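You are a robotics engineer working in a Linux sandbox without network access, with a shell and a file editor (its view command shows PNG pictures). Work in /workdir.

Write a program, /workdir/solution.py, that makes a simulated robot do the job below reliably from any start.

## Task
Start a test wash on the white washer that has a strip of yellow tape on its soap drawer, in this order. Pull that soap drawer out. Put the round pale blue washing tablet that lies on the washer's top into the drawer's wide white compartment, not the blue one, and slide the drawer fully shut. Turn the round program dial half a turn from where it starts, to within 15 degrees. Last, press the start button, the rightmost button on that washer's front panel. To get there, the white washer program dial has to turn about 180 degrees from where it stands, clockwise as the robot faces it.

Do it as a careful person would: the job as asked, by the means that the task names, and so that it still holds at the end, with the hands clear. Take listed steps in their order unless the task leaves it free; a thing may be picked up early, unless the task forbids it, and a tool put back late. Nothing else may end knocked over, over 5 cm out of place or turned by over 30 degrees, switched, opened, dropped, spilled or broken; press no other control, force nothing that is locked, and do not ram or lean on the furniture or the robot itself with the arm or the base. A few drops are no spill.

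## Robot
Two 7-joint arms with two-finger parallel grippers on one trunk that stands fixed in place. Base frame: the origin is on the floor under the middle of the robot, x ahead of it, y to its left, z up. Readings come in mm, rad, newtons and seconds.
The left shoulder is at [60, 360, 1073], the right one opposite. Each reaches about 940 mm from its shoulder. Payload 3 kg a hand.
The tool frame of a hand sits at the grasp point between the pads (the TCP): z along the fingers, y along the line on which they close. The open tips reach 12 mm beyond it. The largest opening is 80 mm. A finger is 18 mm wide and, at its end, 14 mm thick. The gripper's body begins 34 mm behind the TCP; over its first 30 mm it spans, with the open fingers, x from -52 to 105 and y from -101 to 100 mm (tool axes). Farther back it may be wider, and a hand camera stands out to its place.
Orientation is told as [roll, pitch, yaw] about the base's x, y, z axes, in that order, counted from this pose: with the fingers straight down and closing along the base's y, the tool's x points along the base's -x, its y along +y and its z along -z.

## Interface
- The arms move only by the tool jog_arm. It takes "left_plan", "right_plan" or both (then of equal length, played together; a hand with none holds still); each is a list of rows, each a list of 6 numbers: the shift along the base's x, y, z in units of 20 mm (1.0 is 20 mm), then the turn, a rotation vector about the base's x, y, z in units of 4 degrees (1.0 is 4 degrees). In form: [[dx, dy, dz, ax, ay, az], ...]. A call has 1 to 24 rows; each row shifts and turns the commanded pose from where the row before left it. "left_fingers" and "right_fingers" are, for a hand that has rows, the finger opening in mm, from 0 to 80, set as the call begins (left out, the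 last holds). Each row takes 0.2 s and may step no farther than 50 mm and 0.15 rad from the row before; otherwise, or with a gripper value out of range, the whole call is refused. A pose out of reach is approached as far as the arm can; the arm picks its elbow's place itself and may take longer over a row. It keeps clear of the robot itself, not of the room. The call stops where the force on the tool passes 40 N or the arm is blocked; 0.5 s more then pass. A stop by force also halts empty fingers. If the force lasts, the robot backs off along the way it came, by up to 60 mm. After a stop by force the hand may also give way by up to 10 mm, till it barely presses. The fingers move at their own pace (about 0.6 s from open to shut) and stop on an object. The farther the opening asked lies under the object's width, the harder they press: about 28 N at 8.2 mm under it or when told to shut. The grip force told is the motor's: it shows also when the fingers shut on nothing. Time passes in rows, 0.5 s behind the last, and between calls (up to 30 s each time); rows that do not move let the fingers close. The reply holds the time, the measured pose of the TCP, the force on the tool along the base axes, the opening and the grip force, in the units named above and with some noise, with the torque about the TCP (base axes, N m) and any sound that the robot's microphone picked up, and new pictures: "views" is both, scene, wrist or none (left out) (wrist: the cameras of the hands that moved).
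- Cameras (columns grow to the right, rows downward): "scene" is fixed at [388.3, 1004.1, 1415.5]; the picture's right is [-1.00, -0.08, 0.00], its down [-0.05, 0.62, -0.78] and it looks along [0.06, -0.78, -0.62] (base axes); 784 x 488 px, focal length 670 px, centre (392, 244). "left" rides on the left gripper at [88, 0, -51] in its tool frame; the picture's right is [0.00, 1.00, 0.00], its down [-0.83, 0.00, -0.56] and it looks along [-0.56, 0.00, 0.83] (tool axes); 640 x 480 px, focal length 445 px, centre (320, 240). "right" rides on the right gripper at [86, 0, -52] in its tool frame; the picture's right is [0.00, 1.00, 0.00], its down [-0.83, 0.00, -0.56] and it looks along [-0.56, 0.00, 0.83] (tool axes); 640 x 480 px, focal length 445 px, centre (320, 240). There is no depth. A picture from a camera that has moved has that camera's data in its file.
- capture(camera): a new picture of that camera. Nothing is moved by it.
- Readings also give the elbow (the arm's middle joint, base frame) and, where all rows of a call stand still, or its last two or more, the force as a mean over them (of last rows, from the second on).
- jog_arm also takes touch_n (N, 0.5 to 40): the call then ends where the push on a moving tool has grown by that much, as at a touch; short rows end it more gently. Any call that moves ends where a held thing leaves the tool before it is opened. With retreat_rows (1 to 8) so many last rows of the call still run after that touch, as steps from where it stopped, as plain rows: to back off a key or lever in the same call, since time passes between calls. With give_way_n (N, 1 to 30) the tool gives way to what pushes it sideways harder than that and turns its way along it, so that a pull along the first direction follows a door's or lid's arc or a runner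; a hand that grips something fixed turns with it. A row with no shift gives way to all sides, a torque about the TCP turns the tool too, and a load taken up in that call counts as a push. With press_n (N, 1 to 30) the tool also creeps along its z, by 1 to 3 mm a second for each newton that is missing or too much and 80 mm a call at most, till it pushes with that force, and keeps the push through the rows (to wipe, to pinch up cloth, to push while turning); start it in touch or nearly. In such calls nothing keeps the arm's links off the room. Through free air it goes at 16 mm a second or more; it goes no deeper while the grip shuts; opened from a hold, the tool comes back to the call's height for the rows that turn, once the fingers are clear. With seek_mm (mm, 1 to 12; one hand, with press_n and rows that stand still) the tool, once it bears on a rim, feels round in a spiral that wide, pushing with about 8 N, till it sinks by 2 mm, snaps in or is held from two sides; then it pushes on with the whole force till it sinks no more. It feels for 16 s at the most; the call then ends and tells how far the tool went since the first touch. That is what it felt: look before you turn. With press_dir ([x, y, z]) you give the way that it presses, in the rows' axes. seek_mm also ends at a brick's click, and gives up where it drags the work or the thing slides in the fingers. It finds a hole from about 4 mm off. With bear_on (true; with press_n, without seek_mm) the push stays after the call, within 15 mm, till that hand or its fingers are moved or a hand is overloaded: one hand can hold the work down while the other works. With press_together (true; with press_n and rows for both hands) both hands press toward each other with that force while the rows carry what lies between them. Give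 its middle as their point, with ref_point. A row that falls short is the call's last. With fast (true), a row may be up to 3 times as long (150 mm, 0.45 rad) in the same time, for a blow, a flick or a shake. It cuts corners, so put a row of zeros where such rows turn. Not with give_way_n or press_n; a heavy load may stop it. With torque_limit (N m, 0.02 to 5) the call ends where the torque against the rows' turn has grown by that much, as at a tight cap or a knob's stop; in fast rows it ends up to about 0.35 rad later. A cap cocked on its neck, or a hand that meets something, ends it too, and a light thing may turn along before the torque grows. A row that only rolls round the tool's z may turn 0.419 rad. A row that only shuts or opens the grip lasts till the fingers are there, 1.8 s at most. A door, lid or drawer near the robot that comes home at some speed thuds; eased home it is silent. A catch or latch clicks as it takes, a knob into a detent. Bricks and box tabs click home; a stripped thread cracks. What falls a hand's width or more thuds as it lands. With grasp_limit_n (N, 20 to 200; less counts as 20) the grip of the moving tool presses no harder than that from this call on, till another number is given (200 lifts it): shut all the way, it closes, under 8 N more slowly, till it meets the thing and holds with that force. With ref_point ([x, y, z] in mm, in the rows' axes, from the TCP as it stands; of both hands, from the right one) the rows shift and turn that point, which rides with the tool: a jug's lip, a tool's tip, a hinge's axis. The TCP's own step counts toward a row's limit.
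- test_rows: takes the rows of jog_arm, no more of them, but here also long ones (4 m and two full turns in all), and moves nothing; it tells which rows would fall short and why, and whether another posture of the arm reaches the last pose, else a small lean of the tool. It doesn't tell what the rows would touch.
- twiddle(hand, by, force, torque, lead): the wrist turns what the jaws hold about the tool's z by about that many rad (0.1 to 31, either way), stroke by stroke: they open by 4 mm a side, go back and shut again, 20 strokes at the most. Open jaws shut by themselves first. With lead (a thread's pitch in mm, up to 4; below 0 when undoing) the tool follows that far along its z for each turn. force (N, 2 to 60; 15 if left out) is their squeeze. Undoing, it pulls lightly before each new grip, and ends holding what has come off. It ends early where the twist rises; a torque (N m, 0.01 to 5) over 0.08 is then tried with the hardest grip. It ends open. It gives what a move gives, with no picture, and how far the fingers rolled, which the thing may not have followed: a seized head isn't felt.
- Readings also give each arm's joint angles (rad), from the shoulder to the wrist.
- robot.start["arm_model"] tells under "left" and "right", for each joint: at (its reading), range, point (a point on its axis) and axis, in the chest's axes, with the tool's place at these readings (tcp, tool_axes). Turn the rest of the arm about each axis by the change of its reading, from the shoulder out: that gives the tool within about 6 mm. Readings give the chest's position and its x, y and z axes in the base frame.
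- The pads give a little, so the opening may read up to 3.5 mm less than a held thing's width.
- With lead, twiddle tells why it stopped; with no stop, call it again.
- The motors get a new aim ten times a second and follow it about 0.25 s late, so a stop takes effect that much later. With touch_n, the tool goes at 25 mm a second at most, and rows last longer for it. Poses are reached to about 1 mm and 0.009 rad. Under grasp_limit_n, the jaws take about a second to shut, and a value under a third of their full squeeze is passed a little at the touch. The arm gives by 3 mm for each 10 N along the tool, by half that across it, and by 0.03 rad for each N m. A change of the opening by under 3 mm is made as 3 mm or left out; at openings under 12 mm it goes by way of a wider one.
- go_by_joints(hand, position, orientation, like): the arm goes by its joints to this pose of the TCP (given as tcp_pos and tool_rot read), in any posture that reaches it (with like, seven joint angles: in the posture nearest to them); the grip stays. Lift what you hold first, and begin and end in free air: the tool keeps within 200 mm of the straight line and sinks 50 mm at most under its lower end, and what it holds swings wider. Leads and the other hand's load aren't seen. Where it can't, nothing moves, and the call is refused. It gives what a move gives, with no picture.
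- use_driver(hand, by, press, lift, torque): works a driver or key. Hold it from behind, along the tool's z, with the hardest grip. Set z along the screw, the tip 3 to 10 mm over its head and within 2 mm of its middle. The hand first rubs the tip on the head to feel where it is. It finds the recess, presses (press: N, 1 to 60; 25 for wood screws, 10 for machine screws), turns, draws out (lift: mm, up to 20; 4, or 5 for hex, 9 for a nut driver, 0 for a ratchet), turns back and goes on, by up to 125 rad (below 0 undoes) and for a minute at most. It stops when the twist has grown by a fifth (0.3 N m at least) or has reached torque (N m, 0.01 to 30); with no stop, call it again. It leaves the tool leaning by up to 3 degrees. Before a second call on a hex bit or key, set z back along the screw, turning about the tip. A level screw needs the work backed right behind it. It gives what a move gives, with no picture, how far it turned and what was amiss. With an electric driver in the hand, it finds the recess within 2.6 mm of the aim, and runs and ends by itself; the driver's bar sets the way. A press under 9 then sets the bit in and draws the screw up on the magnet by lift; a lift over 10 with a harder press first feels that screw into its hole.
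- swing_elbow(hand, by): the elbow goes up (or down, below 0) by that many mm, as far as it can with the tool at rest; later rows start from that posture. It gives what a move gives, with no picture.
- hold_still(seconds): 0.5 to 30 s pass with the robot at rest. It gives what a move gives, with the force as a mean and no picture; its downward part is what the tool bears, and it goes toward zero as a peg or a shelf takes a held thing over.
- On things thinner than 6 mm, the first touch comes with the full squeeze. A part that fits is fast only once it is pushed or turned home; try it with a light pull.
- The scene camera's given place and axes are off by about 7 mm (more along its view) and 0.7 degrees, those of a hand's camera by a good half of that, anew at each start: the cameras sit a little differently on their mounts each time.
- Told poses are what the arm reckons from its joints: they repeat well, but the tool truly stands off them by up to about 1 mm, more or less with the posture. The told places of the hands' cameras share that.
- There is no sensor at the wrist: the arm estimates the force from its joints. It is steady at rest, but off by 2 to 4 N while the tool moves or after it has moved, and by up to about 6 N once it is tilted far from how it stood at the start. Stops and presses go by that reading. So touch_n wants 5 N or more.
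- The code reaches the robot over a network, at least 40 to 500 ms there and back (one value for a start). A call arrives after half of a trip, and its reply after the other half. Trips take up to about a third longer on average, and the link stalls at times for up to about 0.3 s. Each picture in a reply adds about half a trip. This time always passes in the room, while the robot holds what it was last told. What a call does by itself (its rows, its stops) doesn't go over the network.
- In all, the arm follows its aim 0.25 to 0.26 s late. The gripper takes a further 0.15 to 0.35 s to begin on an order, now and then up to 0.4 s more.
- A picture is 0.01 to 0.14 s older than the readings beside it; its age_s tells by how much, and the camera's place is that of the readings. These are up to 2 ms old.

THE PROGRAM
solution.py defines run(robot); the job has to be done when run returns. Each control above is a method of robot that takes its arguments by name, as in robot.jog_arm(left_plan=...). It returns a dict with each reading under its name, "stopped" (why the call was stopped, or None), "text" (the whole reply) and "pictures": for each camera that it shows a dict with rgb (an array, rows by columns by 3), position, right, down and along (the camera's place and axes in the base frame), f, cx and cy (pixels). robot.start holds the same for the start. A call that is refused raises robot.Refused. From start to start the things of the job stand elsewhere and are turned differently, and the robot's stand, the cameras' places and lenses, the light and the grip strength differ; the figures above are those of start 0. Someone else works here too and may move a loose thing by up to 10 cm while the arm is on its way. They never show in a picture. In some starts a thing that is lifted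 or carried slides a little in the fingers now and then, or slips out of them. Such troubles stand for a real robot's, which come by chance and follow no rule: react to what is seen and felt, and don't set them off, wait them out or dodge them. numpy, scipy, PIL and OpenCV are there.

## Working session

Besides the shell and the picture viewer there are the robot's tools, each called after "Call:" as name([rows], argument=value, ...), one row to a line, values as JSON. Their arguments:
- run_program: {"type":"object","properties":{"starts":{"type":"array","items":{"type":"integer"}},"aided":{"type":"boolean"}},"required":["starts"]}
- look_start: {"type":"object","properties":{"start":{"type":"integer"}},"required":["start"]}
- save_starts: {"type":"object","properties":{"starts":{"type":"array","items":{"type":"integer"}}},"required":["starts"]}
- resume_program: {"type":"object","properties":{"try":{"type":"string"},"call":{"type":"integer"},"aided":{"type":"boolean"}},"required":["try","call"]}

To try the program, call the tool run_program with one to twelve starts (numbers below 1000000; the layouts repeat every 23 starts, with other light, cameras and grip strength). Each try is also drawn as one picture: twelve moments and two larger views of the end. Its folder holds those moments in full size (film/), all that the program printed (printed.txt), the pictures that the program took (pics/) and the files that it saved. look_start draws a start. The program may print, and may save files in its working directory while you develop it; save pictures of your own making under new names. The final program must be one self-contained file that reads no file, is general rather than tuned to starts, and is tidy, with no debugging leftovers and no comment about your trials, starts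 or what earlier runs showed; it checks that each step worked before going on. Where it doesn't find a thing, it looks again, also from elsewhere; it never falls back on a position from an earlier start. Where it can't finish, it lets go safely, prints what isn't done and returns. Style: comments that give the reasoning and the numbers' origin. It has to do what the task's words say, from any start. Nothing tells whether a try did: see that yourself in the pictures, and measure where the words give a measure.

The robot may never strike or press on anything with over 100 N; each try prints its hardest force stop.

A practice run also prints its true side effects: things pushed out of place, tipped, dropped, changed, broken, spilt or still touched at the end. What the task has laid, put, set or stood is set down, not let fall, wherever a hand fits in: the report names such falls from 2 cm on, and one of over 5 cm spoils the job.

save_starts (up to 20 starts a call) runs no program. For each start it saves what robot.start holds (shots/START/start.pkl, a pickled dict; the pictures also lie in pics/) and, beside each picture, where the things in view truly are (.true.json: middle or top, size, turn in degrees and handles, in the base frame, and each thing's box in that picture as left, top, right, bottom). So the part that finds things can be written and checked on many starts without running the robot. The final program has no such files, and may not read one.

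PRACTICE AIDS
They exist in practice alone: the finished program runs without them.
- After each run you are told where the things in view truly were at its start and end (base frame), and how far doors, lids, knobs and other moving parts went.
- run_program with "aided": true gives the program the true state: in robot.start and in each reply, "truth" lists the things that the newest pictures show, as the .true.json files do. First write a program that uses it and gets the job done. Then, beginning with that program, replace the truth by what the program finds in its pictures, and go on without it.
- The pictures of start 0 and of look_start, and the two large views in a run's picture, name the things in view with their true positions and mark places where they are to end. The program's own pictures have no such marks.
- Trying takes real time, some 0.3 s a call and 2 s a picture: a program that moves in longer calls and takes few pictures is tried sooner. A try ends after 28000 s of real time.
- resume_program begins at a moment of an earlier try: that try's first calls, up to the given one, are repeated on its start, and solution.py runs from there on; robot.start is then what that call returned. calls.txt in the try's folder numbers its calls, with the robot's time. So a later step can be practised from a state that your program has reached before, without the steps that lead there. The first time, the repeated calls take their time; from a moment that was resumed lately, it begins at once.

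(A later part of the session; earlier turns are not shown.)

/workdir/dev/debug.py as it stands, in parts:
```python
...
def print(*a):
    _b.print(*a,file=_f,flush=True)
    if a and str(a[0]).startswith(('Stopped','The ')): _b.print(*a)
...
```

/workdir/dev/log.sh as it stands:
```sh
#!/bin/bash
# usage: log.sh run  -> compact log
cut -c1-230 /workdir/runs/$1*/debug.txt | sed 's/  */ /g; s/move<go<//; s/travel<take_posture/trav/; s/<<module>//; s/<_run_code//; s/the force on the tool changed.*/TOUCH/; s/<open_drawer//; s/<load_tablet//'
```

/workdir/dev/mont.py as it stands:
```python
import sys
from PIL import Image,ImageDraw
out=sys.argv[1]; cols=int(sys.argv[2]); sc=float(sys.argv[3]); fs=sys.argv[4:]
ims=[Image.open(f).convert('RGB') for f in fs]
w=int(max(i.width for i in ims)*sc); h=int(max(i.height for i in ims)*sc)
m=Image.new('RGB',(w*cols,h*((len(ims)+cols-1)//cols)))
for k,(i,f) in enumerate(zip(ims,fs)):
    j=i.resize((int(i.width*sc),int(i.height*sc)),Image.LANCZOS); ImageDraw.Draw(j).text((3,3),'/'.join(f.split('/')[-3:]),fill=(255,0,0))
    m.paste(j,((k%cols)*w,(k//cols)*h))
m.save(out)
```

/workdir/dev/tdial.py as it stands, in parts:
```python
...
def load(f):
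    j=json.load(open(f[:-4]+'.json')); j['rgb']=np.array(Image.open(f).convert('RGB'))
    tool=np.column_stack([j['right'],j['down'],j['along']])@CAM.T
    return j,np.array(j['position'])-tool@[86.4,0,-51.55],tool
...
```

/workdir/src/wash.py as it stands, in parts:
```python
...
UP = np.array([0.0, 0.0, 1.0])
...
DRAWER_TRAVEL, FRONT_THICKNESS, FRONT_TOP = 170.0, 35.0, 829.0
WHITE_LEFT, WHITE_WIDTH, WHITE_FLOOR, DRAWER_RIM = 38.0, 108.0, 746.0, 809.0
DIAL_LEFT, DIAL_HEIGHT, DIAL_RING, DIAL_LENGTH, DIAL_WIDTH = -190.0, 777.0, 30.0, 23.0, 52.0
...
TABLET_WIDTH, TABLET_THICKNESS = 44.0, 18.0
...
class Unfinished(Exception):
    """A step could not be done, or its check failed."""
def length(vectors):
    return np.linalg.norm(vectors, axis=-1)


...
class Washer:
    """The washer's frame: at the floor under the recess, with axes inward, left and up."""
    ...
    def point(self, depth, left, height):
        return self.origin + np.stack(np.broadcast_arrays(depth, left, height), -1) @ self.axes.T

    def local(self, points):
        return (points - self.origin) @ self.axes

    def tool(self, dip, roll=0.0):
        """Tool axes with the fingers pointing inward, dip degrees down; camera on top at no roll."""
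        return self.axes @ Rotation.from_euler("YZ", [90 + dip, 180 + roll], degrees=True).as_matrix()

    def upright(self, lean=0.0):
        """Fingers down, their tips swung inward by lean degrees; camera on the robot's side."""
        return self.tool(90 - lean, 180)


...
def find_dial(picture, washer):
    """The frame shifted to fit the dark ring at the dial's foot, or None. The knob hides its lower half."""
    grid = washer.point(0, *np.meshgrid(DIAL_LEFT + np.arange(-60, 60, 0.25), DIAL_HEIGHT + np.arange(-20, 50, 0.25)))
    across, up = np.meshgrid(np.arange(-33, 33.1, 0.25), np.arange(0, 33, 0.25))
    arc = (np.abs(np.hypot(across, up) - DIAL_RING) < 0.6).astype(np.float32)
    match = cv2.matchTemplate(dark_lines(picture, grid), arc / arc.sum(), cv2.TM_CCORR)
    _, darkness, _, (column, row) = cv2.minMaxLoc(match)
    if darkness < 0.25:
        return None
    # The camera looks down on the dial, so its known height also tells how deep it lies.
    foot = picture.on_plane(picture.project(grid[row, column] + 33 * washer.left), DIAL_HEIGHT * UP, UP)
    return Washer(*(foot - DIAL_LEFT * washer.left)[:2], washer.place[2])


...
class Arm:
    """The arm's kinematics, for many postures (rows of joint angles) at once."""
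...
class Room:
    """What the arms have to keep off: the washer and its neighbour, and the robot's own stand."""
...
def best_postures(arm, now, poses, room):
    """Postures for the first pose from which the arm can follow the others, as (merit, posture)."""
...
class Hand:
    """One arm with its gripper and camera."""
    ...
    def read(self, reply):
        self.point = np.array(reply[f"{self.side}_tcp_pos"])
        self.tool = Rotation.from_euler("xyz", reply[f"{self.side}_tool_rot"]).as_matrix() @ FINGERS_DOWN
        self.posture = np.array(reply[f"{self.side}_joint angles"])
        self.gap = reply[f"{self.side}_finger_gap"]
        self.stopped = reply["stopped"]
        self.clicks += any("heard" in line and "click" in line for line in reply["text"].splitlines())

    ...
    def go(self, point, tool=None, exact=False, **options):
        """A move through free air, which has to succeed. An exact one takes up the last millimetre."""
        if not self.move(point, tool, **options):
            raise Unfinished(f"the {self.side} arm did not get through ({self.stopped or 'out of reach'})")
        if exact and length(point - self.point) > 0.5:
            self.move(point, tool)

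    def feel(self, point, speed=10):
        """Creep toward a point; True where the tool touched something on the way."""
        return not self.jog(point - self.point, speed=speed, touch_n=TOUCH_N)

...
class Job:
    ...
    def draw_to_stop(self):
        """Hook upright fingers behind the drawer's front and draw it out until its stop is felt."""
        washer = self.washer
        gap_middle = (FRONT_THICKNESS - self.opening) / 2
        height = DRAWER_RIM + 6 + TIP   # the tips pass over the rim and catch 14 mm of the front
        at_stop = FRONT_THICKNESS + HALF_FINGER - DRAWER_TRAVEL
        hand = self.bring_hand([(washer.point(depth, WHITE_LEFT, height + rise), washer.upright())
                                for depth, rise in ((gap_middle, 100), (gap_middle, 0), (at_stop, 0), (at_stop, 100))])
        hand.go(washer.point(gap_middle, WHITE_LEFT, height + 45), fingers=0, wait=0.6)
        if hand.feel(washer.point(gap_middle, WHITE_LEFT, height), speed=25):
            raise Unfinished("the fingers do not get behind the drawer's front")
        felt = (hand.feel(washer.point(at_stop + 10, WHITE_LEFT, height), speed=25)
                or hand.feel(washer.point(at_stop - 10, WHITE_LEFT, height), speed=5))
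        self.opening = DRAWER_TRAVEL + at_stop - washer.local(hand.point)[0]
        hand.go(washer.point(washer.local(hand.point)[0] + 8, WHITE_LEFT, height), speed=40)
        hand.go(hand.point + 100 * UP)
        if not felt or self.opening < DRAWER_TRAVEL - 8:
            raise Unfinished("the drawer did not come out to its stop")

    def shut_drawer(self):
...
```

```bash
cd /workdir; dev/log.sh 024_start7 | sed -n '/Done: pull/,/Done: put/p' | sed 's/ q \[[^]]*\]//' | cut -c1-200; for r in 28 10 7; do ls runs/024_start$r/pics/*.png | xargs -n1 basename | tr '\n' ' '; echo; done; for r in 28 6 8 9 10 14 19; do dev/log.sh 024_start$r | grep "tablet_in\|CANNOT\|None" | tr '\n' ' '; echo; done
```

```text
Done: pull the drawer out.
 > tablet_in [682.5 382.8 861.5]
 > best_postures [(0.72, '[-0.33 0.35 0.33 1.74 -0.12 1.18 0.05]'), (0.69, '[ 0.18 0.34 -0.24 1.74 0.08 1.17 -0.08]'), (0.64, '[-0.84 0.52 0.95 1.73 -0.43 1.24 0.25]')]
 > best_postures []
 > free_route (2, '[-0.33 0.35 0.33 1.74 -0.12 1.18 0.05]')
 62.0 l trav<bring_hand [ 40.8 -26.1 975.2] F [-0.9 -1. -1. ] g 0.0
 63.9 l trav<bring_hand [ 161.1 -138.2 1016.3] F [-0.6 -0.2 -1. ] g 0.0
 65.9 l bring_hand [ 161.5 -139.3 1016. ] F [ 0.2 0.1 -0.8] g 0.0
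 68.4 l grip<pick_tablet [ 161.4 -139.2 1015.9] F [-0.2 -1.1 -0.1] g 79.6
 > tablet_in [685.9 394.7 861.5]
 70.4 l move<pick_tablet [ 165.3 -127.3 935.7] F [-0.8 0.2 1.5] g 79.6
 > tablet_in [685.8 395.1 861.5]
 72.2 l move<pick_tablet [ 165.1 -126.1 893.7] F [-0.3 0. -0.3] g 79.6
 > tablet_in [685.1 394.9 861.5]
 74.6 l feel<pick_tablet [ 163.8 -126.7 866.6] F [ 0.9 -0.9 0.7] g 79.6
 77.4 l grip<pick_tablet [ 163.8 -126.6 866.3] F [ 0.3 -0.8 -0.9] g 43.0
 78.3 l move<carry_tablet [ 163.6 -126.8 880.9] F [ 0.8 -0.4 -1.3] g 43.0
 79.9 l move<carry_tablet [117.2 -52.4 882. ] F [ 0.6 -0.9 0.8] g 0.0 stopped in row 5 (left hand): the held thing left the tool; the commanded pose is now the m
The tablet slipped out of the fingers.
 81.5 l load_tablet [116.6 -52.6 917.7] F [ 0. -0.4 -0.1] g 0.0
 84.7 l tablet_in_drawer [-75. 38.4 917.9] F [ 0.9 -0.5 0.5] g 80.0
 > tablet_in None
 87.0 l tablet_in_drawer [-24.8 37.9 917.9] F [-0.9 0. 0.5] g 80.0
 > tablet_in None
 > tablet_in [658.1 421.3 861.5]
 > best_postures [(0.86, '[-0.4 0.28 0.33 1.84 -0.11 1.14 -0.02]'), (0.79, '[ 0.19 0.28 -0.31 1.84 0.08 1.14 -0.15]'), (0.77, '[-0.91 0.41 0.91 1.83 -0.35 1.19 0.14]')]
 > best_postures []
 > free_route (1, '[-0.4 0.28 0.33 1.84 -0.11 1.14 -0.02]')
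 90.0 l trav<bring_hand [ 137.6 -100. 1016.1] F [ 0.2 -1. -1. ] g 80.0
 91.2 l bring_hand [ 137.4 -99.8 1016.3] F [ 0.1 -0.6 -0.2] g 80.0
 93.2 l grip<pick_tablet [ 137.4 -99.8 1016.3] F [ 0.2 -0.7 -0.3] g 80.0
 > tablet_in [661.3 433.3 861.5]
 95.2 l move<pick_tablet [140.9 -88.3 936.2] F [ 0.1 -0.1 0.9] g 80.0
 > tablet_in [660.9 433.5 861.5]
 96.8 l move<pick_tablet [139.6 -88.1 893.2] F [-0.2 -1.1 1.2] g 80.0
 > tablet_in [659.6 433.5 861.5]
 99.2 l feel<pick_tablet [139.3 -88.1 866.6] F [-0.4 -1.3 -0.3] g 80.0
 101.9 l grip<pick_tablet [139.3 -87.8 866.6] F [-0.4 -1.3 -0.4] g 43.0
 102.9 l move<carry_tablet [139. -87.7 881. ] F [ 0. 0.1 -0.3] g 43.0
 105.0 l move<carry_tablet [ 60.5 37.8 881.3] F [-0.8 -0.1 -0.4] g 43.0
 107.0 l move<carry_tablet [-74.8 37.3 881. ] F [ 0.6 -1.1 0.2] g 43.0
 108.2 l move<carry_tablet [-75.3 37.9 838.8] F [-0.6 -0.4 -0.7] g 43.0
 112.0 l feel<carry_tablet [-74.7 37.7 780.7] F [-0.3 -0.2 -1.4] g 43.0
 114.3 l grip<carry_tablet [-74.7 37.7 780.7] F [-0.3 -0.2 -1.2] g 51.1
 117.5 l load_tablet [-74.9 38. 917.3] F [ 0.3 -2.1 -0.2] g 51.1
 119.5 l tablet_in_drawer [-74.5 37.6 917.9] F [ 0.4 -1.2 0.2] g 80.0
 > tablet_in [448.4 556.8 759.5]
Done: put the tablet in.
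000_left.png 000_right.png 000_scene.png 012_right.png 024_right.png 041_scene.png 042_right.png 049_right.png 055_right.png 058_right.png 060_right.png 075_right.png 098_right.png 111_right.png 119_right.png 
000_left.png 000_right.png 000_scene.png 013_left.png 025_left.png 043_scene.png 050_left.png 052_left.png 054_left.png 057_left.png 071_left.png 095_left.png 108_left.png 118_left.png 
000_left.png 000_right.png 000_scene.png 014_left.png 024_left.png 042_scene.png 049_left.png 052_left.png 054_left.png 063_left.png 065_left.png 066_scene.png 072_left.png 074_left.png 076_left.png 091_left.png 117_right.png 129_right.png 138_right.png 
 > tablet_in None  > tablet_in None  > tablet_in [ 691.8 -204.1 861.5]  > tablet_in [ 692.5 -204.7 861.5]  > tablet_in [ 692.3 -204.3 861.5]  > tablet_in [ 692.1 -204.5 861.5]  109.1 r tablet_in_drawer [-74.7 37.9 917.6] F [-2. -1. -0.4] g 80.1 q [ 0.68 0.73 -0.07 1.39 0.17 1.06 1.31]  > tablet_in [638. 79.4 759.5] 
 > tablet_in None  > tablet_in None  > tablet_in [689.5 394.7 861.5]  > tablet_in [687.1 394.9 861.5]  > tablet_in [686.2 394.9 861.5]  > tablet_in [686. 395.1 861.5]  88.0 l tablet_in_drawer [-74.6 38.1 918.6] F [ 0.4 -0.2 0.1] g 79.6 q [-0.58 -0.04 0.12 2.54 -0.06 0.74 -0.41]  > tablet_in [449.5 557.7 759.5] 
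 > tablet_in None  > tablet_in None  > tablet_in [684.6 396.5 861.5]  > tablet_in [685. 396.6 861.5]  > tablet_in [684.7 396.5 861.5]  > tablet_in [683.6 396.1 861.5]  98.2 l tablet_in_drawer [-74.4 38.7 917.8] F [ 1.5 -1.4 -1.1] g 80.0 q [-0.57 -0.04 0.11 2.54 -0.07 0.73 -0.41]  > tablet_in [448.1 558.9 759.5] 
 > tablet_in [685.6 408.7 861.5]  > tablet_in [685.5 395.3 861.5]  > tablet_in [685.1 395.5 861.5]  > tablet_in [684.5 395.2 861.5]  90.2 l tablet_in_drawer [-74.9 38.5 917.9] F [-2.7 -0.4 -1.4] g 80.0 q [-0.64 -0.04 0.18 2.54 -0.07 0.73 -0.42]  > tablet_in [450.5 558.4 759.5] 
 > tablet_in [677.6 373.7 861.5]  > tablet_in [685. 394.9 861.5]  > tablet_in [685.3 395. 861.5]  > tablet_in [685.1 395.4 861.5]  > tablet_in [684.5 394.9 861.5]  86.5 l tablet_in_drawer [-74.7 37.9 917.9] F [ 0.9 0.5 -1.5] g 79.9 q [-0.68 -0.03 0.21 2.53 -0.06 0.74 -0.43]  > tablet_in [448.4 559.5 759.5] 
 > tablet_in [705.6 380.1 861.5]  > tablet_in [685. 394. 861.5]  > tablet_in [684.7 394.3 861.5]  > tablet_in [685. 394.9 861.5]  > tablet_in [685.3 394.6 861.5]  85.3 l tablet_in_drawer [-74.6 38.4 918.5] F [ 0.7 -0.8 -0.8] g 80.1 q [-0.48 -0.04 0.01 2.54 -0.07 0.73 -0.4 ]  > tablet_in [445.8 558. 759.5] 
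 > tablet_in None  > tablet_in None  > tablet_in [685. 394.3 861.5]  > tablet_in [684.9 395.6 861.5]  > tablet_in [684.1 395.5 861.5]  > tablet_in [683.6 395.6 861.5]  98.5 l tablet_in_drawer [-75.5 38.2 918.1] F [ 2. 2.7 -0.5] g 79.8 q [-0.64 -0.04 0.17 2.55 -0.06 0.73 -0.43]  > tablet_in [446.2 561.7 759.5] 
```

View /workdir/runs/024_start7/film.png

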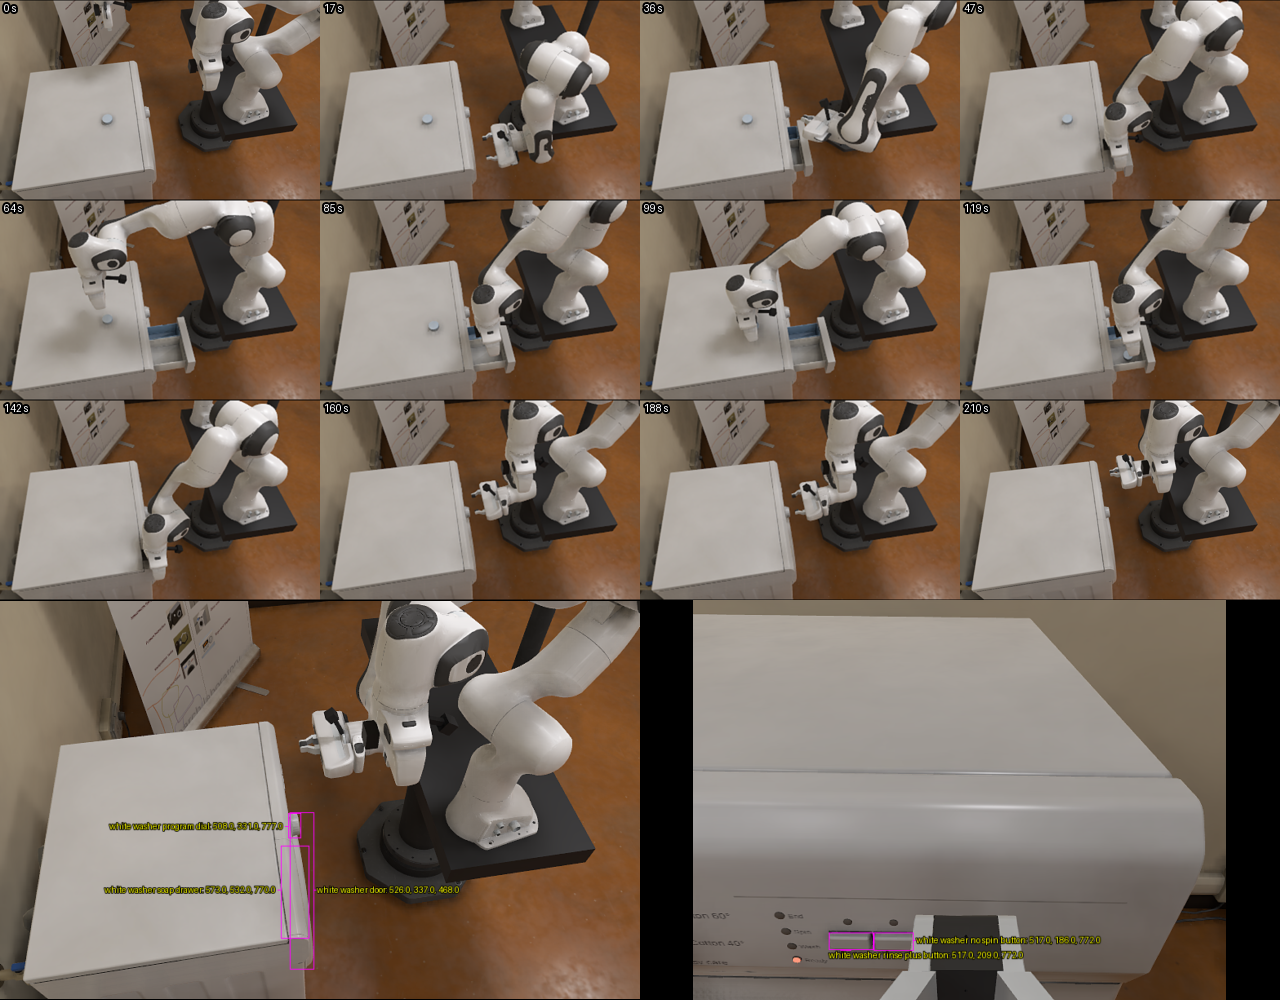

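```bash
cd /workdir; python3 dev/mont.py pics/m.png 3 0.7 runs/024_start28/pics/075_right.png runs/024_start10/pics/071_left.png runs/024_start7/pics/063_left.png runs/024_start6/pics/04*_scene.png runs/024_start8/pics/04*_scene.png runs/024_start19/pics/04*_scene.png; grep -h "heard" runs/024_start{28,10,7}/debug.txt | sed 's/  */ /g; s/ q \[[^]]*\]//' | cut -c1-170
```

```text
 132.6 r feel<shut_drawer<<module> [ -8.9 80. 819.7] F [-1.2 0.3 -1.3] g 0.0 heard: click stopped in row 20 (right hand): the force on the tool changed by as much as was 
 165.6 r turn_dial<<module><_run_code [ -19.1 -190.3 776.9] F [ 2.4 -2.9 2.9] g 52.0 heard: click, click, click, click
 194.5 r press_start<<module><_run_code [ -15.9 -367.7 772.1] F [ 1.7 0.9 -1. ] g 0.0 heard: click stopped in row 16 (right hand): the force on the tool changed by as muc
 105.0 l feel<shut_drawer<<module> [-11.9 80.1 820. ] F [-1.1 0.3 -2. ] g 0.0 heard: click stopped in row 13 (left hand): the force on the tool changed by as much as was 
 133.4 l turn_dial<<module><_run_code [ -19.4 -191.7 777.7] F [-6.1 -3.2 4.7] g 52.0 heard: click, click, click, click
 159.6 l press_start<<module><_run_code [ -14.5 -368.6 772.3] F [-3.3 1.9 -0.8] g 0.0 heard: click stopped in row 18 (left hand): the force on the tool changed by as much
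 142.2 l feel<shut_drawer<<module> [ -9. 79.3 820.9] F [-0.7 0.4 0.3] g 0.0 heard: click stopped in row 18 (left hand): the force on the tool changed by as much as was as
 177.1 r turn_dial<<module><_run_code [ -18.1 -189.2 777.3] F [-0.4 0.7 1.5] g 52.2 heard: click, click, click, click
 204.1 r press_start<<module><_run_code [ -15.7 -368.1 771.9] F [-4.3 -2.2 -0.8] g 0.0 heard: click stopped in row 17 (right hand): the force on the tool changed by as mu
```

View /workdir/pics/m.png

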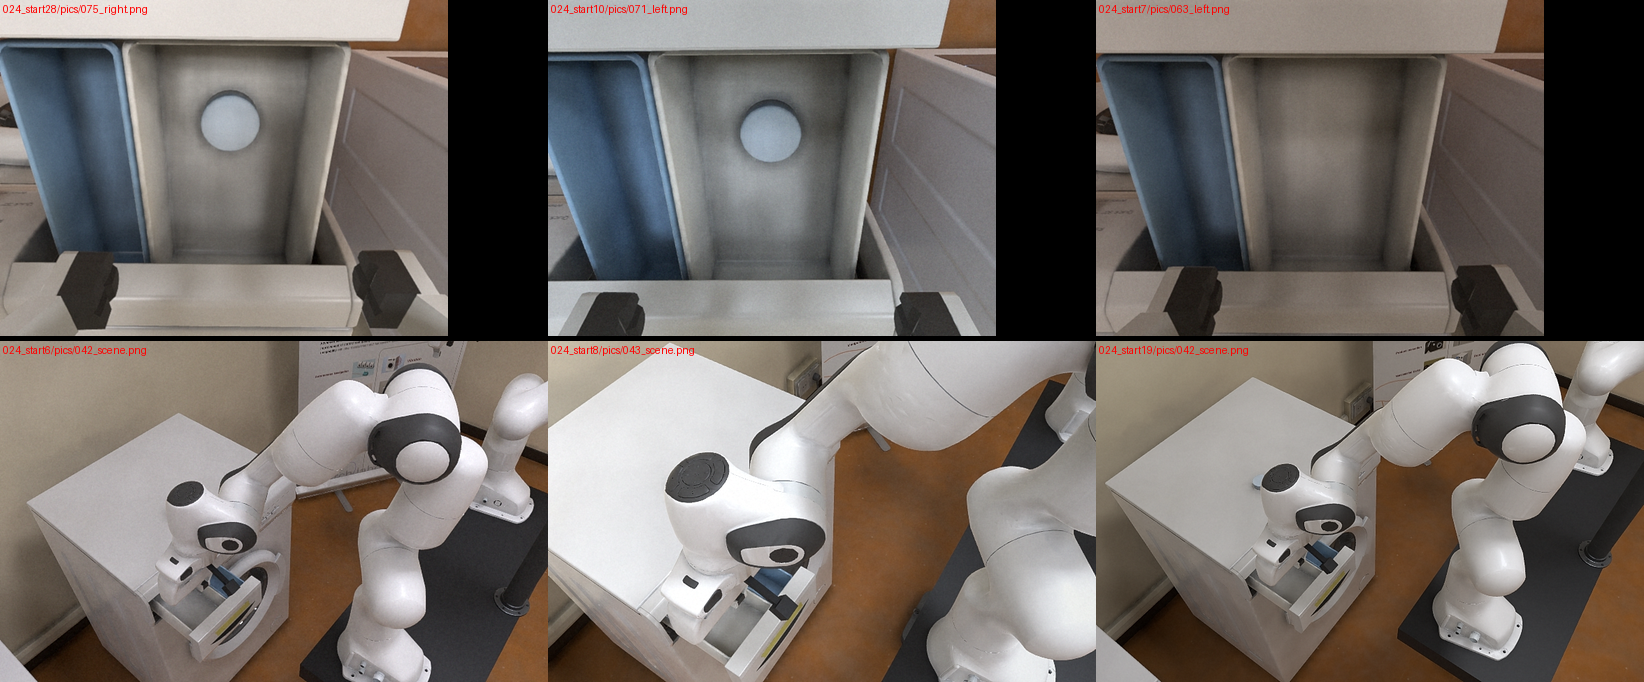

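```bash
cd /workdir; grep "tablet" runs/023_start2/printed.txt | sed 's/  */ /g; s/ q \[[^]]*\]//' | cut -c1-150 | head -24; cat > dev/treach.py <<'EOF'
import sys,pickle; sys.path.insert(0,'/workdir/src')
from wash import *
np.set_printoptions(precision=2,suppress=True,linewidth=200)
for s,W,tab in ((1,Washer(518.5,521,0),(687,395)),(5,Washer(665,2,-np.pi/4),(694,-206))):
    d=pickle.load(open(f'/workdir/shots/{s}/start.pkl','rb'))
    arms=[Arm(d,k) for k in ('left','right')]; room=Room(W,170,arms)
    tool=W.upright(-6); drop=W.point(-75,WHITE_LEFT,866)
    for r in (100,200):
      for a in range(0,360,45):
        spot=np.array([tab[0]+r*np.cos(np.radians(a)),tab[1]+r*np.sin(np.radians(a)),866])
        poses=[(p,tool) for p in (spot+150*UP,spot,drop,drop-85*UP)]
        print(s,r,a,W.local(spot)[:2].round(),[[round(float(m),2) for m,_ in best_postures(arm,np.array(d[k+'_joint angles']),poses,room)][:1] for arm,k in zip(arms,('left','right'))])
EOF
python3 dev/treach.py
```

```text
 > tablet_in None
 > tablet_in None
 57.4 l grip<views_of_the_top<find_tablet [ -0.4 -181.8 1078.2] F [0.3 1.2 1.6] g 79.9
 > tablet_in [683.2 395.6 861.5]
 63.4 l grip<pick_tablet<load_tablet [ 164.2 -126.1 1015.8] F [-0.8 0.5 1.3] g 79.9
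 > tablet_in [684.2 395.3 861.5]
 64.9 l move<pick_tablet<load_tablet [ 165.1 -126.9 936.3] F [-2.1 -1. 1.7] g 79.9
 > tablet_in [707.9 390.8 861.5]
 66.1 l move<pick_tablet<load_tablet [ 189.1 -132.6 936.3] F [-1.6 0.4 1.6] g 79.9
 > tablet_in [756.9 383.3 861.5]
 67.6 l move<pick_tablet<load_tablet [ 237.8 -139.2 936.4] F [-0.6 -0.3 0.7] g 79.9
 > tablet_in [761.4 382.5 861.5]
 68.7 l move<pick_tablet<load_tablet [ 242.5 -139.3 893.8] F [-0.8 -0.1 2.2] g 79.9
 > tablet_in [760.6 382.5 861.5]
 70.7 l feel<pick_tablet<load_tablet [ 241.3 -140. 865.6] F [-0.4 -0.3 2.8] g 79.9
 73.3 l grip<pick_tablet<load_tablet [ 241.3 -140. 865.8] F [ 0.4 -0.5 2. ] g 42.6
 74.0 l move<carry_tablet<load_tablet [ 241.2 -140.1 880.7] F [ 0.8 -0.7 1.4] g 42.6
 76.8 l move<carry_tablet<load_tablet [ 59.2 38. 880.5] F [-0.3 -0.4 1.1] g 42.6
 78.6 l move<carry_tablet<load_tablet [-74.7 38.2 881.5] F [ 0.6 -1.1 1.1] g 42.6
 79.6 l move<carry_tablet<load_tablet [-75. 38.1 838.8] F [-0.9 -0.2 2.1] g 42.6
 83.2 l feel<carry_tablet<load_tablet [-74.8 38.3 780.8] F [-0.1 -0.5 1.7] g 42.6
 85.2 l grip<carry_tablet<load_tablet [-74.9 38.2 780.8] F [ 0. -0.5 1.9] g 50.6
 88.1 l move<go<load_tablet [-74.9 37.6 917.2] F [-1.3 -0.2 1.4] g 50.6
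 89.7 l move<go<tablet_in_drawer [-75.3 38.2 918.1] F [-0.3 -0.1 1.3] g 79.6
1 100 0 [ 268. -126.] [[0.55], []]
1 100 45 [239. -55.] [[0.6], []]
1 100 90 [168. -26.] [[0.71], []]
1 100 135 [ 98. -55.] [[0.8], []]
1 100 180 [  68. -126.] [[0.83], []]
1 100 225 [  98. -197.] [[0.79], []]
1 100 270 [ 168. -226.] [[0.7], []]
1 100 315 [ 239. -197.] [[0.6], []]
1 200 0 [ 368. -126.] [[], []]
1 200 45 [310.  15.] [[], []]
1 200 90 [168.  74.] [[0.68], []]
1 200 135 [27. 15.] [[0.86], []]
1 200 180 [ -32. -126.] [[0.91], []]
1 200 225 [  27. -267.] [[0.82], []]
1 200 270 [ 168. -326.] [[0.66], []]
1 200 315 [ 310. -267.] [[], []]
5 100 0 [238. -56.] [[], [0.55]]
5 100 45 [168. -27.] [[], [0.57]]
5 100 90 [ 97. -56.] [[], [0.67]]
5 100 135 [  68. -127.] [[0.73], [0.76]]
5 100 180 [  97. -197.] [[], [0.82]]
5 100 225 [ 168. -227.] [[], [0.83]]
5 100 270 [ 238. -197.] [[], [0.76]]
5 100 315 [ 268. -127.] [[], [0.65]]
5 200 0 [309.  15.] [[], []]
5 200 45 [168.  73.] [[], []]
5 200 90 [26. 15.] [[0.77], [0.59]]
5 200 135 [ -32. -127.] [[0.9], [0.76]]
5 200 180 [  26. -268.] [[0.82], [0.86]]
5 200 225 [ 168. -327.] [[], [0.9]]
5 200 270 [ 309. -268.] [[], [0.77]]
5 200 315 [ 368. -127.] [[], []]
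```

```bash
cd /workdir; for r in runs/024_* runs/023_* runs/017_start5 runs/016_start0; do f=$r/debug.txt; [ -f $f ] || f=$r/printed.txt; echo "$r $(grep fit_washer $f | tail -1 | sed 's/.*\[/[/') pull:$(grep drawer_opening $f | sed 's/.*ing //' | cut -c1-4 | tr '\n' ' ') stop:$(grep 'feel<draw_to_stop' $f | tail -1 | sed 's/[^[]*\[ *//; s/ .*//') shut:$(grep 'feel<shut_drawer' $f | grep stopped | sed 's/[^[]*\[ *//; s/ .*heard: click.*/c/; s/ .*//' | tr '\n' ' ') btn:$(grep ' press_start<' $f | grep stopped | sed 's/[^[]*\[ *//; s/ .*heard: click.*/c/; s/ .*//' | tr '\n' ' ') dial:$(grep find_dial $f | sed 's/.*dial //' | tr '\n' ' ' | tr -s ' ')"; done; dev/log.sh 024_start10 | sed -n '1,/Done: pull/p' | sed 's/ q \[[^]]*\]//' | cut -c1-150 | grep -v "best_post\|free_route"
```

```text
runs/024_start10 [521.81 522.35  -0.15] pull:79.5  stop:-130.8 shut:-11.9c  btn:-14.5c  dial:[520.78 522.59 -0.15] [520.52 522.59 -0.15] 
runs/024_start14 [520.22 521.43   0.47] pull:78.5  stop:-129. shut:-9.7c  btn:-14.8c  dial:[517.59 522.17 0.47] [515.81 521.68 0.47] 
runs/024_start19 [518.85 521.33  -0.46] pull:77.4  stop:-129. shut:-10.6c  btn:-11.c  dial:[518.24 520.08 -0.46] [517.94 520.08 -0.46] 
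runs/024_start28 [664.7    1.16 -44.3 ] pull:78.3  stop:-127.8 shut:-8.9c  btn:-15.9c  dial:[663.21 3.09 -44.3 ] [662.55 4.15 -44.3 ] 
runs/024_start6 [520.88 520.11   0.44] pull:78.7  stop:-129.2 shut:-10.1c  btn:-16.1c  dial:[518.66 519.81 0.44] [517.53 519.82 0.44] 
runs/024_start7 [519.71 520.07   0.53] pull:76.9  stop:-128.2 shut:-9.c  btn:-15.7c  dial:[517.15 521.79 0.53] [515.71 521.81 0.53] 
runs/024_start8 [520.79 520.67   0.15] pull:78.9  stop:-130.2 shut:-11.2c  btn:-15.3c  dial:[519.42 521.19 0.15] [518.58 521.44 0.15] 
runs/024_start9 [520.5  521.07  -0.17] pull:77.7  stop:-129.5 shut:-10.9c  btn:-15.2c  dial:[520.78 521.06 -0.17] [520.79 521.31 -0.17] 
runs/023_start1 [520.17 520.39  -0.3 ] pull:78.6  stop:-130. shut:-11.2c  btn:-14.8c  dial:-190.0 
runs/023_start2 [518.18 521.11   0.35] pull:78.3  stop:-127.8 shut:-8.4c  btn:-15.9c  dial:-190.25 
runs/023_start28 [664.2   -1.78 -44.31] pull:76.9  stop:-130. shut:-10.3c  btn: dial:-187.25 
runs/023_start4 [519.36 521.75   0.11] pull:78.1  stop:-128.4 shut:-9.6c  btn:-15.4c  dial:-190.5 
runs/017_start5 [664.82   1.19 -45.64] pull:77.2  stop:-128.9 shut:-11.2c  btn:-11.5c  dial:-190.25 
runs/016_start0 [516.85 519.97  -0.04] pull:77.0  stop:-125.8 shut:-9.9c  btn:-13.4c  dial:-190.25 
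 0.0 l __init__<__init__<init [ 399.3 565.9 1084.6] F [0. 0. 0.] g 79.9
 0.0 r __init__<__init__<init [ 548.6 105.3 1105.8] F [0. 0. 0.] g 79.9
 > mount_error [2.8 0.4 8.4]
 > mount_error [ 6.2 1.8 -6.8]
 > fit_washer [518.6 521.53 -0.15]
Done: find the washer.
 3.6 r trav<rest [ 13.6 -776.7 1187.9] F [-0.7 0.2 0.8] g 79.9
 6.2 r trav<rest [-175.5 -972.3 1123.4] F [0.2 0.9 0.5] g 79.9
 7.8 l trav<bring_hand [-192.3 3.2 940.4] F [-0.1 1.1 -0.1] g 79.9
 9.4 l trav<bring_hand [-179.3 -28.8 889.8] F [-1.2 1. -1.7] g 79.9
 10.9 l trav<bring_hand [-132.1 -13.3 848.3] F [-1.5 0.7 -0.5] g 79.9
 12.6 l trav<bring_hand [-74.7 -0.2 801.6] F [-0.7 3. 1.6] g 79.9
 13.4 l bring_hand [-74.8 -0.3 802.7] F [-0.8 2.1 1. ] g 79.9
 14.4 l draw_by_recess [-76.1 0.5 761.4] F [0.6 1.3 0.7] g 79.9
 15.1 l draw_by_recess [-74.2 0.5 762.2] F [ 0.3 1.6 -0.2] g 79.9
 > fit_washer [521.81 522.35 -0.15]
 17.1 l draw_by_recess [-21.8 -0.2 761.5] F [-1.5 1. -1.3] g 0.0
 17.8 l draw_by_recess [-22. -0.2 762.6] F [-1.6 0.7 -0.7] g 0.0
 21.0 l feel<draw_by_recess [ 2.1 -0.5 762.6] F [-2.3 0.6 -0.2] g 0.0
 23.4 l feel<draw_by_recess [ 2. -0.4 760.3] F [-1.6 0.2 0.1] g 0.0 stopped in row 9 (left hand): TOUCH
 24.2 l draw_by_recess [ 2. -0.3 760.3] F [-3.1 -0.2 6.7] g 0.0
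 27.0 l draw_by_recess [-77.6 -0.7 760.5] F [-0.3 0.1 6.9] g 0.0
 27.8 l draw_by_recess [-77.7 -0.6 762.3] F [-2. 0.9 -0.1] g 0.0
 29.1 l draw_by_recess [-107.6 0.3 762.9] F [-0.4 1.9 -0.6] g 0.0
 > drawer_opening 79.51586835689251
 30.9 l draw_by_recess [-108.4 0.2 871.7] F [ 0.4 1.7 -0.4] g 0.0
 33.1 l trav<bring_hand [-71.2 -12. 958.3] F [-1.5 2.5 -2.5] g 0.0
 34.7 l trav<bring_hand [-93.5 5.6 963.2] F [-1.5 1.3 -2.3] g 0.0
 36.2 l trav<bring_hand [-88.7 49.4 952.7] F [ 0.3 0.8 -0.4] g 0.0
 37.6 l trav<bring_hand [-21.9 37.6 927.1] F [-1.3 1. -1.1] g 0.0
 38.4 l bring_hand [-22.3 38.1 927.1] F [-1.8 0.4 -1.3] g 0.0
 40.2 l draw_to_stop [-22.6 38.4 871.5] F [0. 0.2 0.6] g 0.0
 42.6 l feel<draw_to_stop [-22.3 38.5 827.7] F [-0.6 -0.2 -0.5] g 0.0
 46.9 l feel<draw_to_stop [-116.3 38. 827.7] F [ 0.8 -0.9 0.8] g 0.0
 51.4 l feel<draw_to_stop [-130.8 38.1 827.4] F [ 1.1 -0.4 0.2] g 0.0 stopped in row 19 (left hand): TOUCH
 52.3 l draw_to_stop [-123.5 37.9 827.6] F [0.7 0.7 0.1] g 0.0
 53.9 l draw_to_stop [-123.2 37.9 927.5] F [-1.2 1. 0.4] g 0.0
Done: pull the drawer out.
```

```bash
cd /workdir; python3 - <<'EOF'
p='src/wash.py'; s=open(p).read()
def rep(a,b):
    global s
    assert s.count(a)==1,(s.count(a),a)
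    s=s.replace(a,b)
rep('''    def local(self, points):
        return (points - self.origin) @ self.axes
''','''    def local(self, points):
        return (points - self.origin) @ self.axes

    def shifted(self, shift):
        return Washer(*(self.origin + shift)[:2], self.place[2])
''')
rep("return Washer(*(foot - DIAL_LEFT * washer.left)[:2], washer.place[2])","return washer.shifted(foot - washer.point(0, DIAL_LEFT, DIAL_HEIGHT))")
rep('''                or hand.feel(washer.point(at_stop - 10, WHITE_LEFT, height), speed=5))
        self.opening = DRAWER_TRAVEL + at_stop - washer.local(hand.point)[0]
        hand.go(washer.point(washer.local(hand.point)[0] + 8, WHITE_LEFT, height), speed=40)
        hand.go(hand.point + 100 * UP)
        if not felt or self.opening < DRAWER_TRAVEL - 8:
            raise Unfinished("the drawer did not come out to its stop")
''','''                or hand.feel(washer.point(at_stop - 14, WHITE_LEFT, height), speed=5))
        short = washer.local(hand.point)[0] + 1.5 - at_stop   # the arm gives 1.5 mm under a touch
        self.opening = DRAWER_TRAVEL
        hand.go(hand.point + 8 * washer.inward, speed=40)
        hand.go(hand.point + 100 * UP)
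        if not felt or short > 7:
            raise Unfinished("the drawer did not come out to its stop")
        self.washer = washer.shifted(short * washer.inward)   # touch tells the depth better than a camera
''')
open(p,'w').write(s)
EOF
cat > dev/inj1.py <<'EOF'

# ---- INJECTION: no start pictures, first pull without hold, first dial turn short, first press too short
_v=Job.views_of_the_room
def v(self):
    g=_v(self); next(g); next(g); yield from g
Job.views_of_the_room=v
_jog=Hand.jog; _once=set()
def jog(self,shift=(0,0,0),turn=(0,0,0),**o):
    if np.allclose(shift,-1.5*UP) and 'pull' not in _once: _once.add('pull'); shift=2*UP
    if abs(length(np.asarray(turn,float))-np.pi)<1e-6 and 'dial' not in _once: _once.add('dial'); turn=np.asarray(turn)*0.8
    return _jog(self,shift,turn,**o)
Hand.jog=jog
EOF
cat src/wash.py dev/debug.py dev/inj1.py > solution.py
```

```text
(no output)
```

Call:
run_program(starts=[11,5], aided=true)

```text
start 11: the program ran to its end; ended at 210 s after 130 calls; force stops 0; side effects: none; picture: runs/025_start11/film.png
truly, at the start (base frame, mm): white washer soap drawer middle [574.0, 531.0, 770.0], slid to 0.0 (shut 0.0, open 170.0); washing tablet middle [687.0, 395.0, 857.0], turned -90.0 degrees; white washer program dial middle [508.0, 331.0, 777.0], turned to 0.0 degrees (shut 0.0, open 324.0); white washer start button middle [517.0, 153.0, 772.0], slid to -0.0 (shut 0.0, open 2.0); masking tape strip middle [518.0, 522.0, 792.0], turned -90.0 degrees
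truly, at the end (base frame, mm): white washer soap drawer middle [574.0, 531.0, 770.0], slid to -0.0 (shut 0.0, open 170.0); washing tablet middle [616.0, 559.0, 755.0], turned -90.0 degrees; white washer program dial middle [508.0, 331.0, 777.0], turned to 183.7 degrees (shut 0.0, open 324.0); white washer start button middle [517.0, 153.0, 772.0], slid to -0.0 (shut 0.0, open 2.0); white washer no spin button middle [517.0, 186.0, 772.0], slid to -0.0 (shut 0.0, open 2.0); white washer rinse plus button middle [517.0, 209.0, 772.0], slid to -0.0 (shut 0.0, open 2.0); masking tape strip middle [518.0, 522.0, 792.0], turned -90.0 degrees; white washer softener bay middle [658.0, 466.0, 771.0], slid to -0.0 (shut 0.0, open 12.0); white washer door middle [526.0, 337.0, 468.0], turned to 0.0 degrees (shut 0.0, open 135.0)
truly, parts that move: white washer soap drawer slides from 0 (shut) to 170 (open) mm: 0 at the start, 0 to 170 on the way, -0 at the end; white washer program dial turns from 0 (shut) to 324 (open) degrees: 0 at the start, 0 to 183.7 on the way, 183.7 at the end; white washer start button slides from 0 (shut) to 2 (open) mm: -0 at the start, -0 to 2 on the way, -0 at the end; white washer no spin button slides from 0 (shut) to 2 (open) mm: -0 at the start, -0 to -0 on the way, -0 at the end; white washer rinse plus button slides from 0 (shut) to 2 (open) mm: -0 at the start, -0 to -0 on the way, -0 at the end; white washer door turns from 0 (shut) to 135 (open) degrees: 0 at the start, 0 to 0 on the way, 0 at the end; white washer softener bay slides from 0 (shut) to 12 (open) mm: -0 at the start, -0 to -0 on the way, -0 at the end; white washer drum turns from 0 (shut) to 360 (open) degrees: -0 at the start, -0 to -0 on the way, -0 at the end

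start 5: the program ran to its end; ended at 216 s after 108 calls; force stops 0; side effects: none; picture: runs/025_start5/film.png
truly, at the start (base frame, mm): white washer soap drawer middle [711.0, -29.0, 770.0], slid to 0.0 (shut 0.0, open 170.0); washing tablet middle [694.0, -206.0, 857.0], turned -135.0 degrees; white washer program dial middle [522.0, -125.0, 777.0], turned to 0.0 degrees (shut 0.0, open 324.0); white washer start button middle [403.0, -257.0, 772.0], slid to -0.0 (shut 0.0, open 2.0); white washer no spin button middle [426.0, -234.0, 772.0], slid to -0.0 (shut 0.0, open 2.0); white washer rinse plus button middle [442.0, -217.0, 772.0], slid to -0.0 (shut 0.0, open 2.0); masking tape strip middle [665.0, 3.0, 792.0], turned -135.0 degrees
truly, at the end (base frame, mm): white washer soap drawer middle [711.0, -29.0, 770.0], slid to -0.0 (shut 0.0, open 170.0); white washer program dial middle [522.0, -125.0, 777.0], turned to 186.5 degrees (shut 0.0, open 324.0); white washer start button middle [403.0, -257.0, 772.0], slid to -0.0 (shut 0.0, open 2.0); white washer no spin button middle [426.0, -234.0, 772.0], slid to -0.0 (shut 0.0, open 2.0); white washer rinse plus button middle [442.0, -217.0, 772.0], slid to -0.0 (shut 0.0, open 2.0); masking tape strip middle [665.0, 3.0, 792.0], turned -135.0 degrees; white washer door middle [540.0, -133.0, 468.0], turned to 0.0 degrees (shut 0.0, open 135.0)
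truly, parts that move: white washer soap drawer slides from 0 (shut) to 170 (open) mm: 0 at the start, 0 to 170 on the way, -0 at the end; white washer program dial turns from 0 (shut) to 324 (open) degrees: 0 at the start, 0 to 186.5 on the way, 186.5 at the end; white washer start button slides from 0 (shut) to 2 (open) mm: -0 at the start, -0 to 2 on the way, -0 at the end; white washer no spin button slides from 0 (shut) to 2 (open) mm: -0 at the start, -0 to -0 on the way, -0 at the end; white washer rinse plus button slides from 0 (shut) to 2 (open) mm: -0 at the start, -0 to -0 on the way, -0 at the end; white washer door turns from 0 (shut) to 135 (open) degrees: 0 at the start, 0 to 0 on the way, 0 at the end; white washer softener bay slides from 0 (shut) to 12 (open) mm: -0 at the start, -0 to -0 on the way, -0 at the end; white washer drum turns from 0 (shut) to 360 (open) degrees: -0 at the start, -0 to -0 on the way, -0 at the end
```

```bash
cd /workdir; for r in 025_start11 025_start5; do dev/log.sh $r | sed -n '1,/Done: find/p' | sed 's/ q \[[^]]*\]//' | cut -c1-150; dev/log.sh $r | grep "drawer_opening\|pointer\|CANNOT\|tablet_in \|click" | sed 's/ q \[[^]]*\]//' | cut -c1-110; done; cat > dev/inj2.py <<'EOF'

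# ---- INJECTION: trouble with the tablet in the hand, deep in the compartment
_grip=Hand.grip
def grip(self,opening):
    if opening==TABLET_WIDTH+7: raise Unfinished("injected trouble")
    _grip(self,opening)
Hand.grip=grip
EOF
cat src/wash.py dev/debug.py dev/inj2.py > solution.py
```

```text
 0.0 l __init__<__init__<init [ 453.8 492.1 1079.2] F [0. 0. 0.] g 79.9
 0.0 r __init__<__init__<init [ 574.5 31.7 1090.8] F [0. 0. 0.] g 79.9
 > mount_error [-3.8 1.8 -1.8]
 > mount_error [-2.6 -3.4 -0.6]
 2.7 l move<views_of_the_room<v [ 360.5 360.1 1133.1] F [-1.6 -0.4 0.2] g 79.9
 > fit_washer [515.55 519.24 0.05]
Done: find the washer.
 > drawer_opening -0.6954984751126149
 > drawer_opening 1.0430525053954736
 > drawer_opening 79.44970274997861
 > tablet_in None
 > tablet_in None
 > tablet_in [682.6 394. 861.5]
 > tablet_in [684.1 394.7 861.5]
 > tablet_in [684.4 394.7 861.5]
 > tablet_in [684.6 394.7 861.5]
 > tablet_in [444.7 558.7 759.5]
 133.5 l feel<shut_drawer [ -8.3 80.1 820.1] F [-1.8 -2. -0.2] g 0.0 heard: click stopped in row 18 (left hand
 > pointer_angle 0.0
 168.8 r turn_dial [ -18.8 -190.5 776.7] F [0. 4.5 1.5] g 51.8 heard: click, click, click, click
 > pointer_angle 141.0
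 > pointer_angle 184.0
 204.9 r press_start [ -13.7 -367.9 772.5] F [-1.8 0.1 4.8] g 0.0 heard: click stopped in row 19 (right hand):
 0.0 l __init__<__init__<init [ 633.5 117.9 1140.6] F [0. 0. 0.] g 80.0
 0.0 r __init__<__init__<init [ 479.5 -295. 1045.7] F [0. 0. 0.] g 80.0
 > mount_error [ 4.8 -3.4 2. ]
 > mount_error [-1.2 4. 5.4]
 4.5 l move<views_of_the_room<v [ 359.9 359.1 1132.1] F [ 1.2 -0.7 -0.2] g 80.0
 > fit_washer [651.66 -0.1 -42.44]
Done: find the washer.
 > drawer_opening 0.5369254316111296
 > drawer_opening 76.31677534803788
 > tablet_in [ 685.7 -205.3 861.5]
 > tablet_in [ 692.2 -203.9 861.5]
 > tablet_in [ 691.8 -203.7 861.5]
 > tablet_in [ 691.8 -203.8 861.5]
 > tablet_in [638.1 82.8 759.5]
 138.2 r feel<shut_drawer [ -9.1 81.2 820. ] F [ 1.9 0.1 -1.1] g 0.0 heard: click stopped in row 20 (right han
 > pointer_angle 0.0
 168.8 r turn_dial [ -19.1 -189.2 776.9] F [3.1 3.4 1.9] g 51.0 heard: click, click, click, click
 > pointer_angle 138.0
 > pointer_angle 187.0
 209.1 r press_start [ -8.1 -367.6 771.9] F [-6.2 4.6 2.6] g 0.0 heard: click
```

Call:
run_program(starts=[12], aided=true)

```text
start 12: the program ran to its end; ended at 95 s after 56 calls; force stops 0; side effects: none; picture: runs/026_start12/film.png
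truly, at the start (base frame, mm): white washer soap drawer middle [574.0, 531.0, 770.0], slid to 0.0 (shut 0.0, open 170.0); washing tablet middle [687.0, 395.0, 857.0], turned -90.0 degrees; white washer program dial middle [508.0, 331.0, 777.0], turned to 0.0 degrees (shut 0.0, open 324.0); white washer start button middle [517.0, 153.0, 772.0], slid to -0.0 (shut 0.0, open 2.0); masking tape strip middle [518.0, 522.0, 792.0], turned -90.0 degrees; white washer no spin button middle [517.0, 186.0, 772.0], slid to -0.0 (shut 0.0, open 2.0); white washer rinse plus button middle [517.0, 209.0, 772.0], slid to -0.0 (shut 0.0, open 2.0)
truly, at the end (base frame, mm): white washer soap drawer middle [404.0, 532.0, 770.0], slid to 170.0 (shut 0.0, open 170.0); washing tablet middle [600.0, 558.0, 857.0], turned -90.0 degrees; white washer soap drawer top [457.0, 559.0, 746.0], turned -90.0 degrees; white washer softener bay middle [488.0, 466.0, 771.0], slid to -0.0 (shut 0.0, open 12.0)
truly, parts that move: white washer soap drawer slides from 0 (shut) to 170 (open) mm: 0 at the start, 0 to 170 on the way, 170 at the end; white washer program dial turns from 0 (shut) to 324 (open) degrees: 0 at the start, 0 to 0 on the way, 0 at the end; white washer start button slides from 0 (shut) to 2 (open) mm: -0 at the start, -0 to -0 on the way, -0 at the end; white washer no spin button slides from 0 (shut) to 2 (open) mm: -0 at the start, -0 to -0 on the way, -0 at the end; white washer rinse plus button slides from 0 (shut) to 2 (open) mm: -0 at the start, -0 to -0 on the way, -0 at the end; white washer door turns from 0 (shut) to 135 (open) degrees: 0 at the start, 0 to 0 on the way, 0 at the end; white washer softener bay slides from 0 (shut) to 12 (open) mm: -0 at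 the start, -0 to -0 on the way, -0 at the end
Stopped: injected trouble. Not done: put the tablet in, shut the drawer, turn the dial, press start.
```

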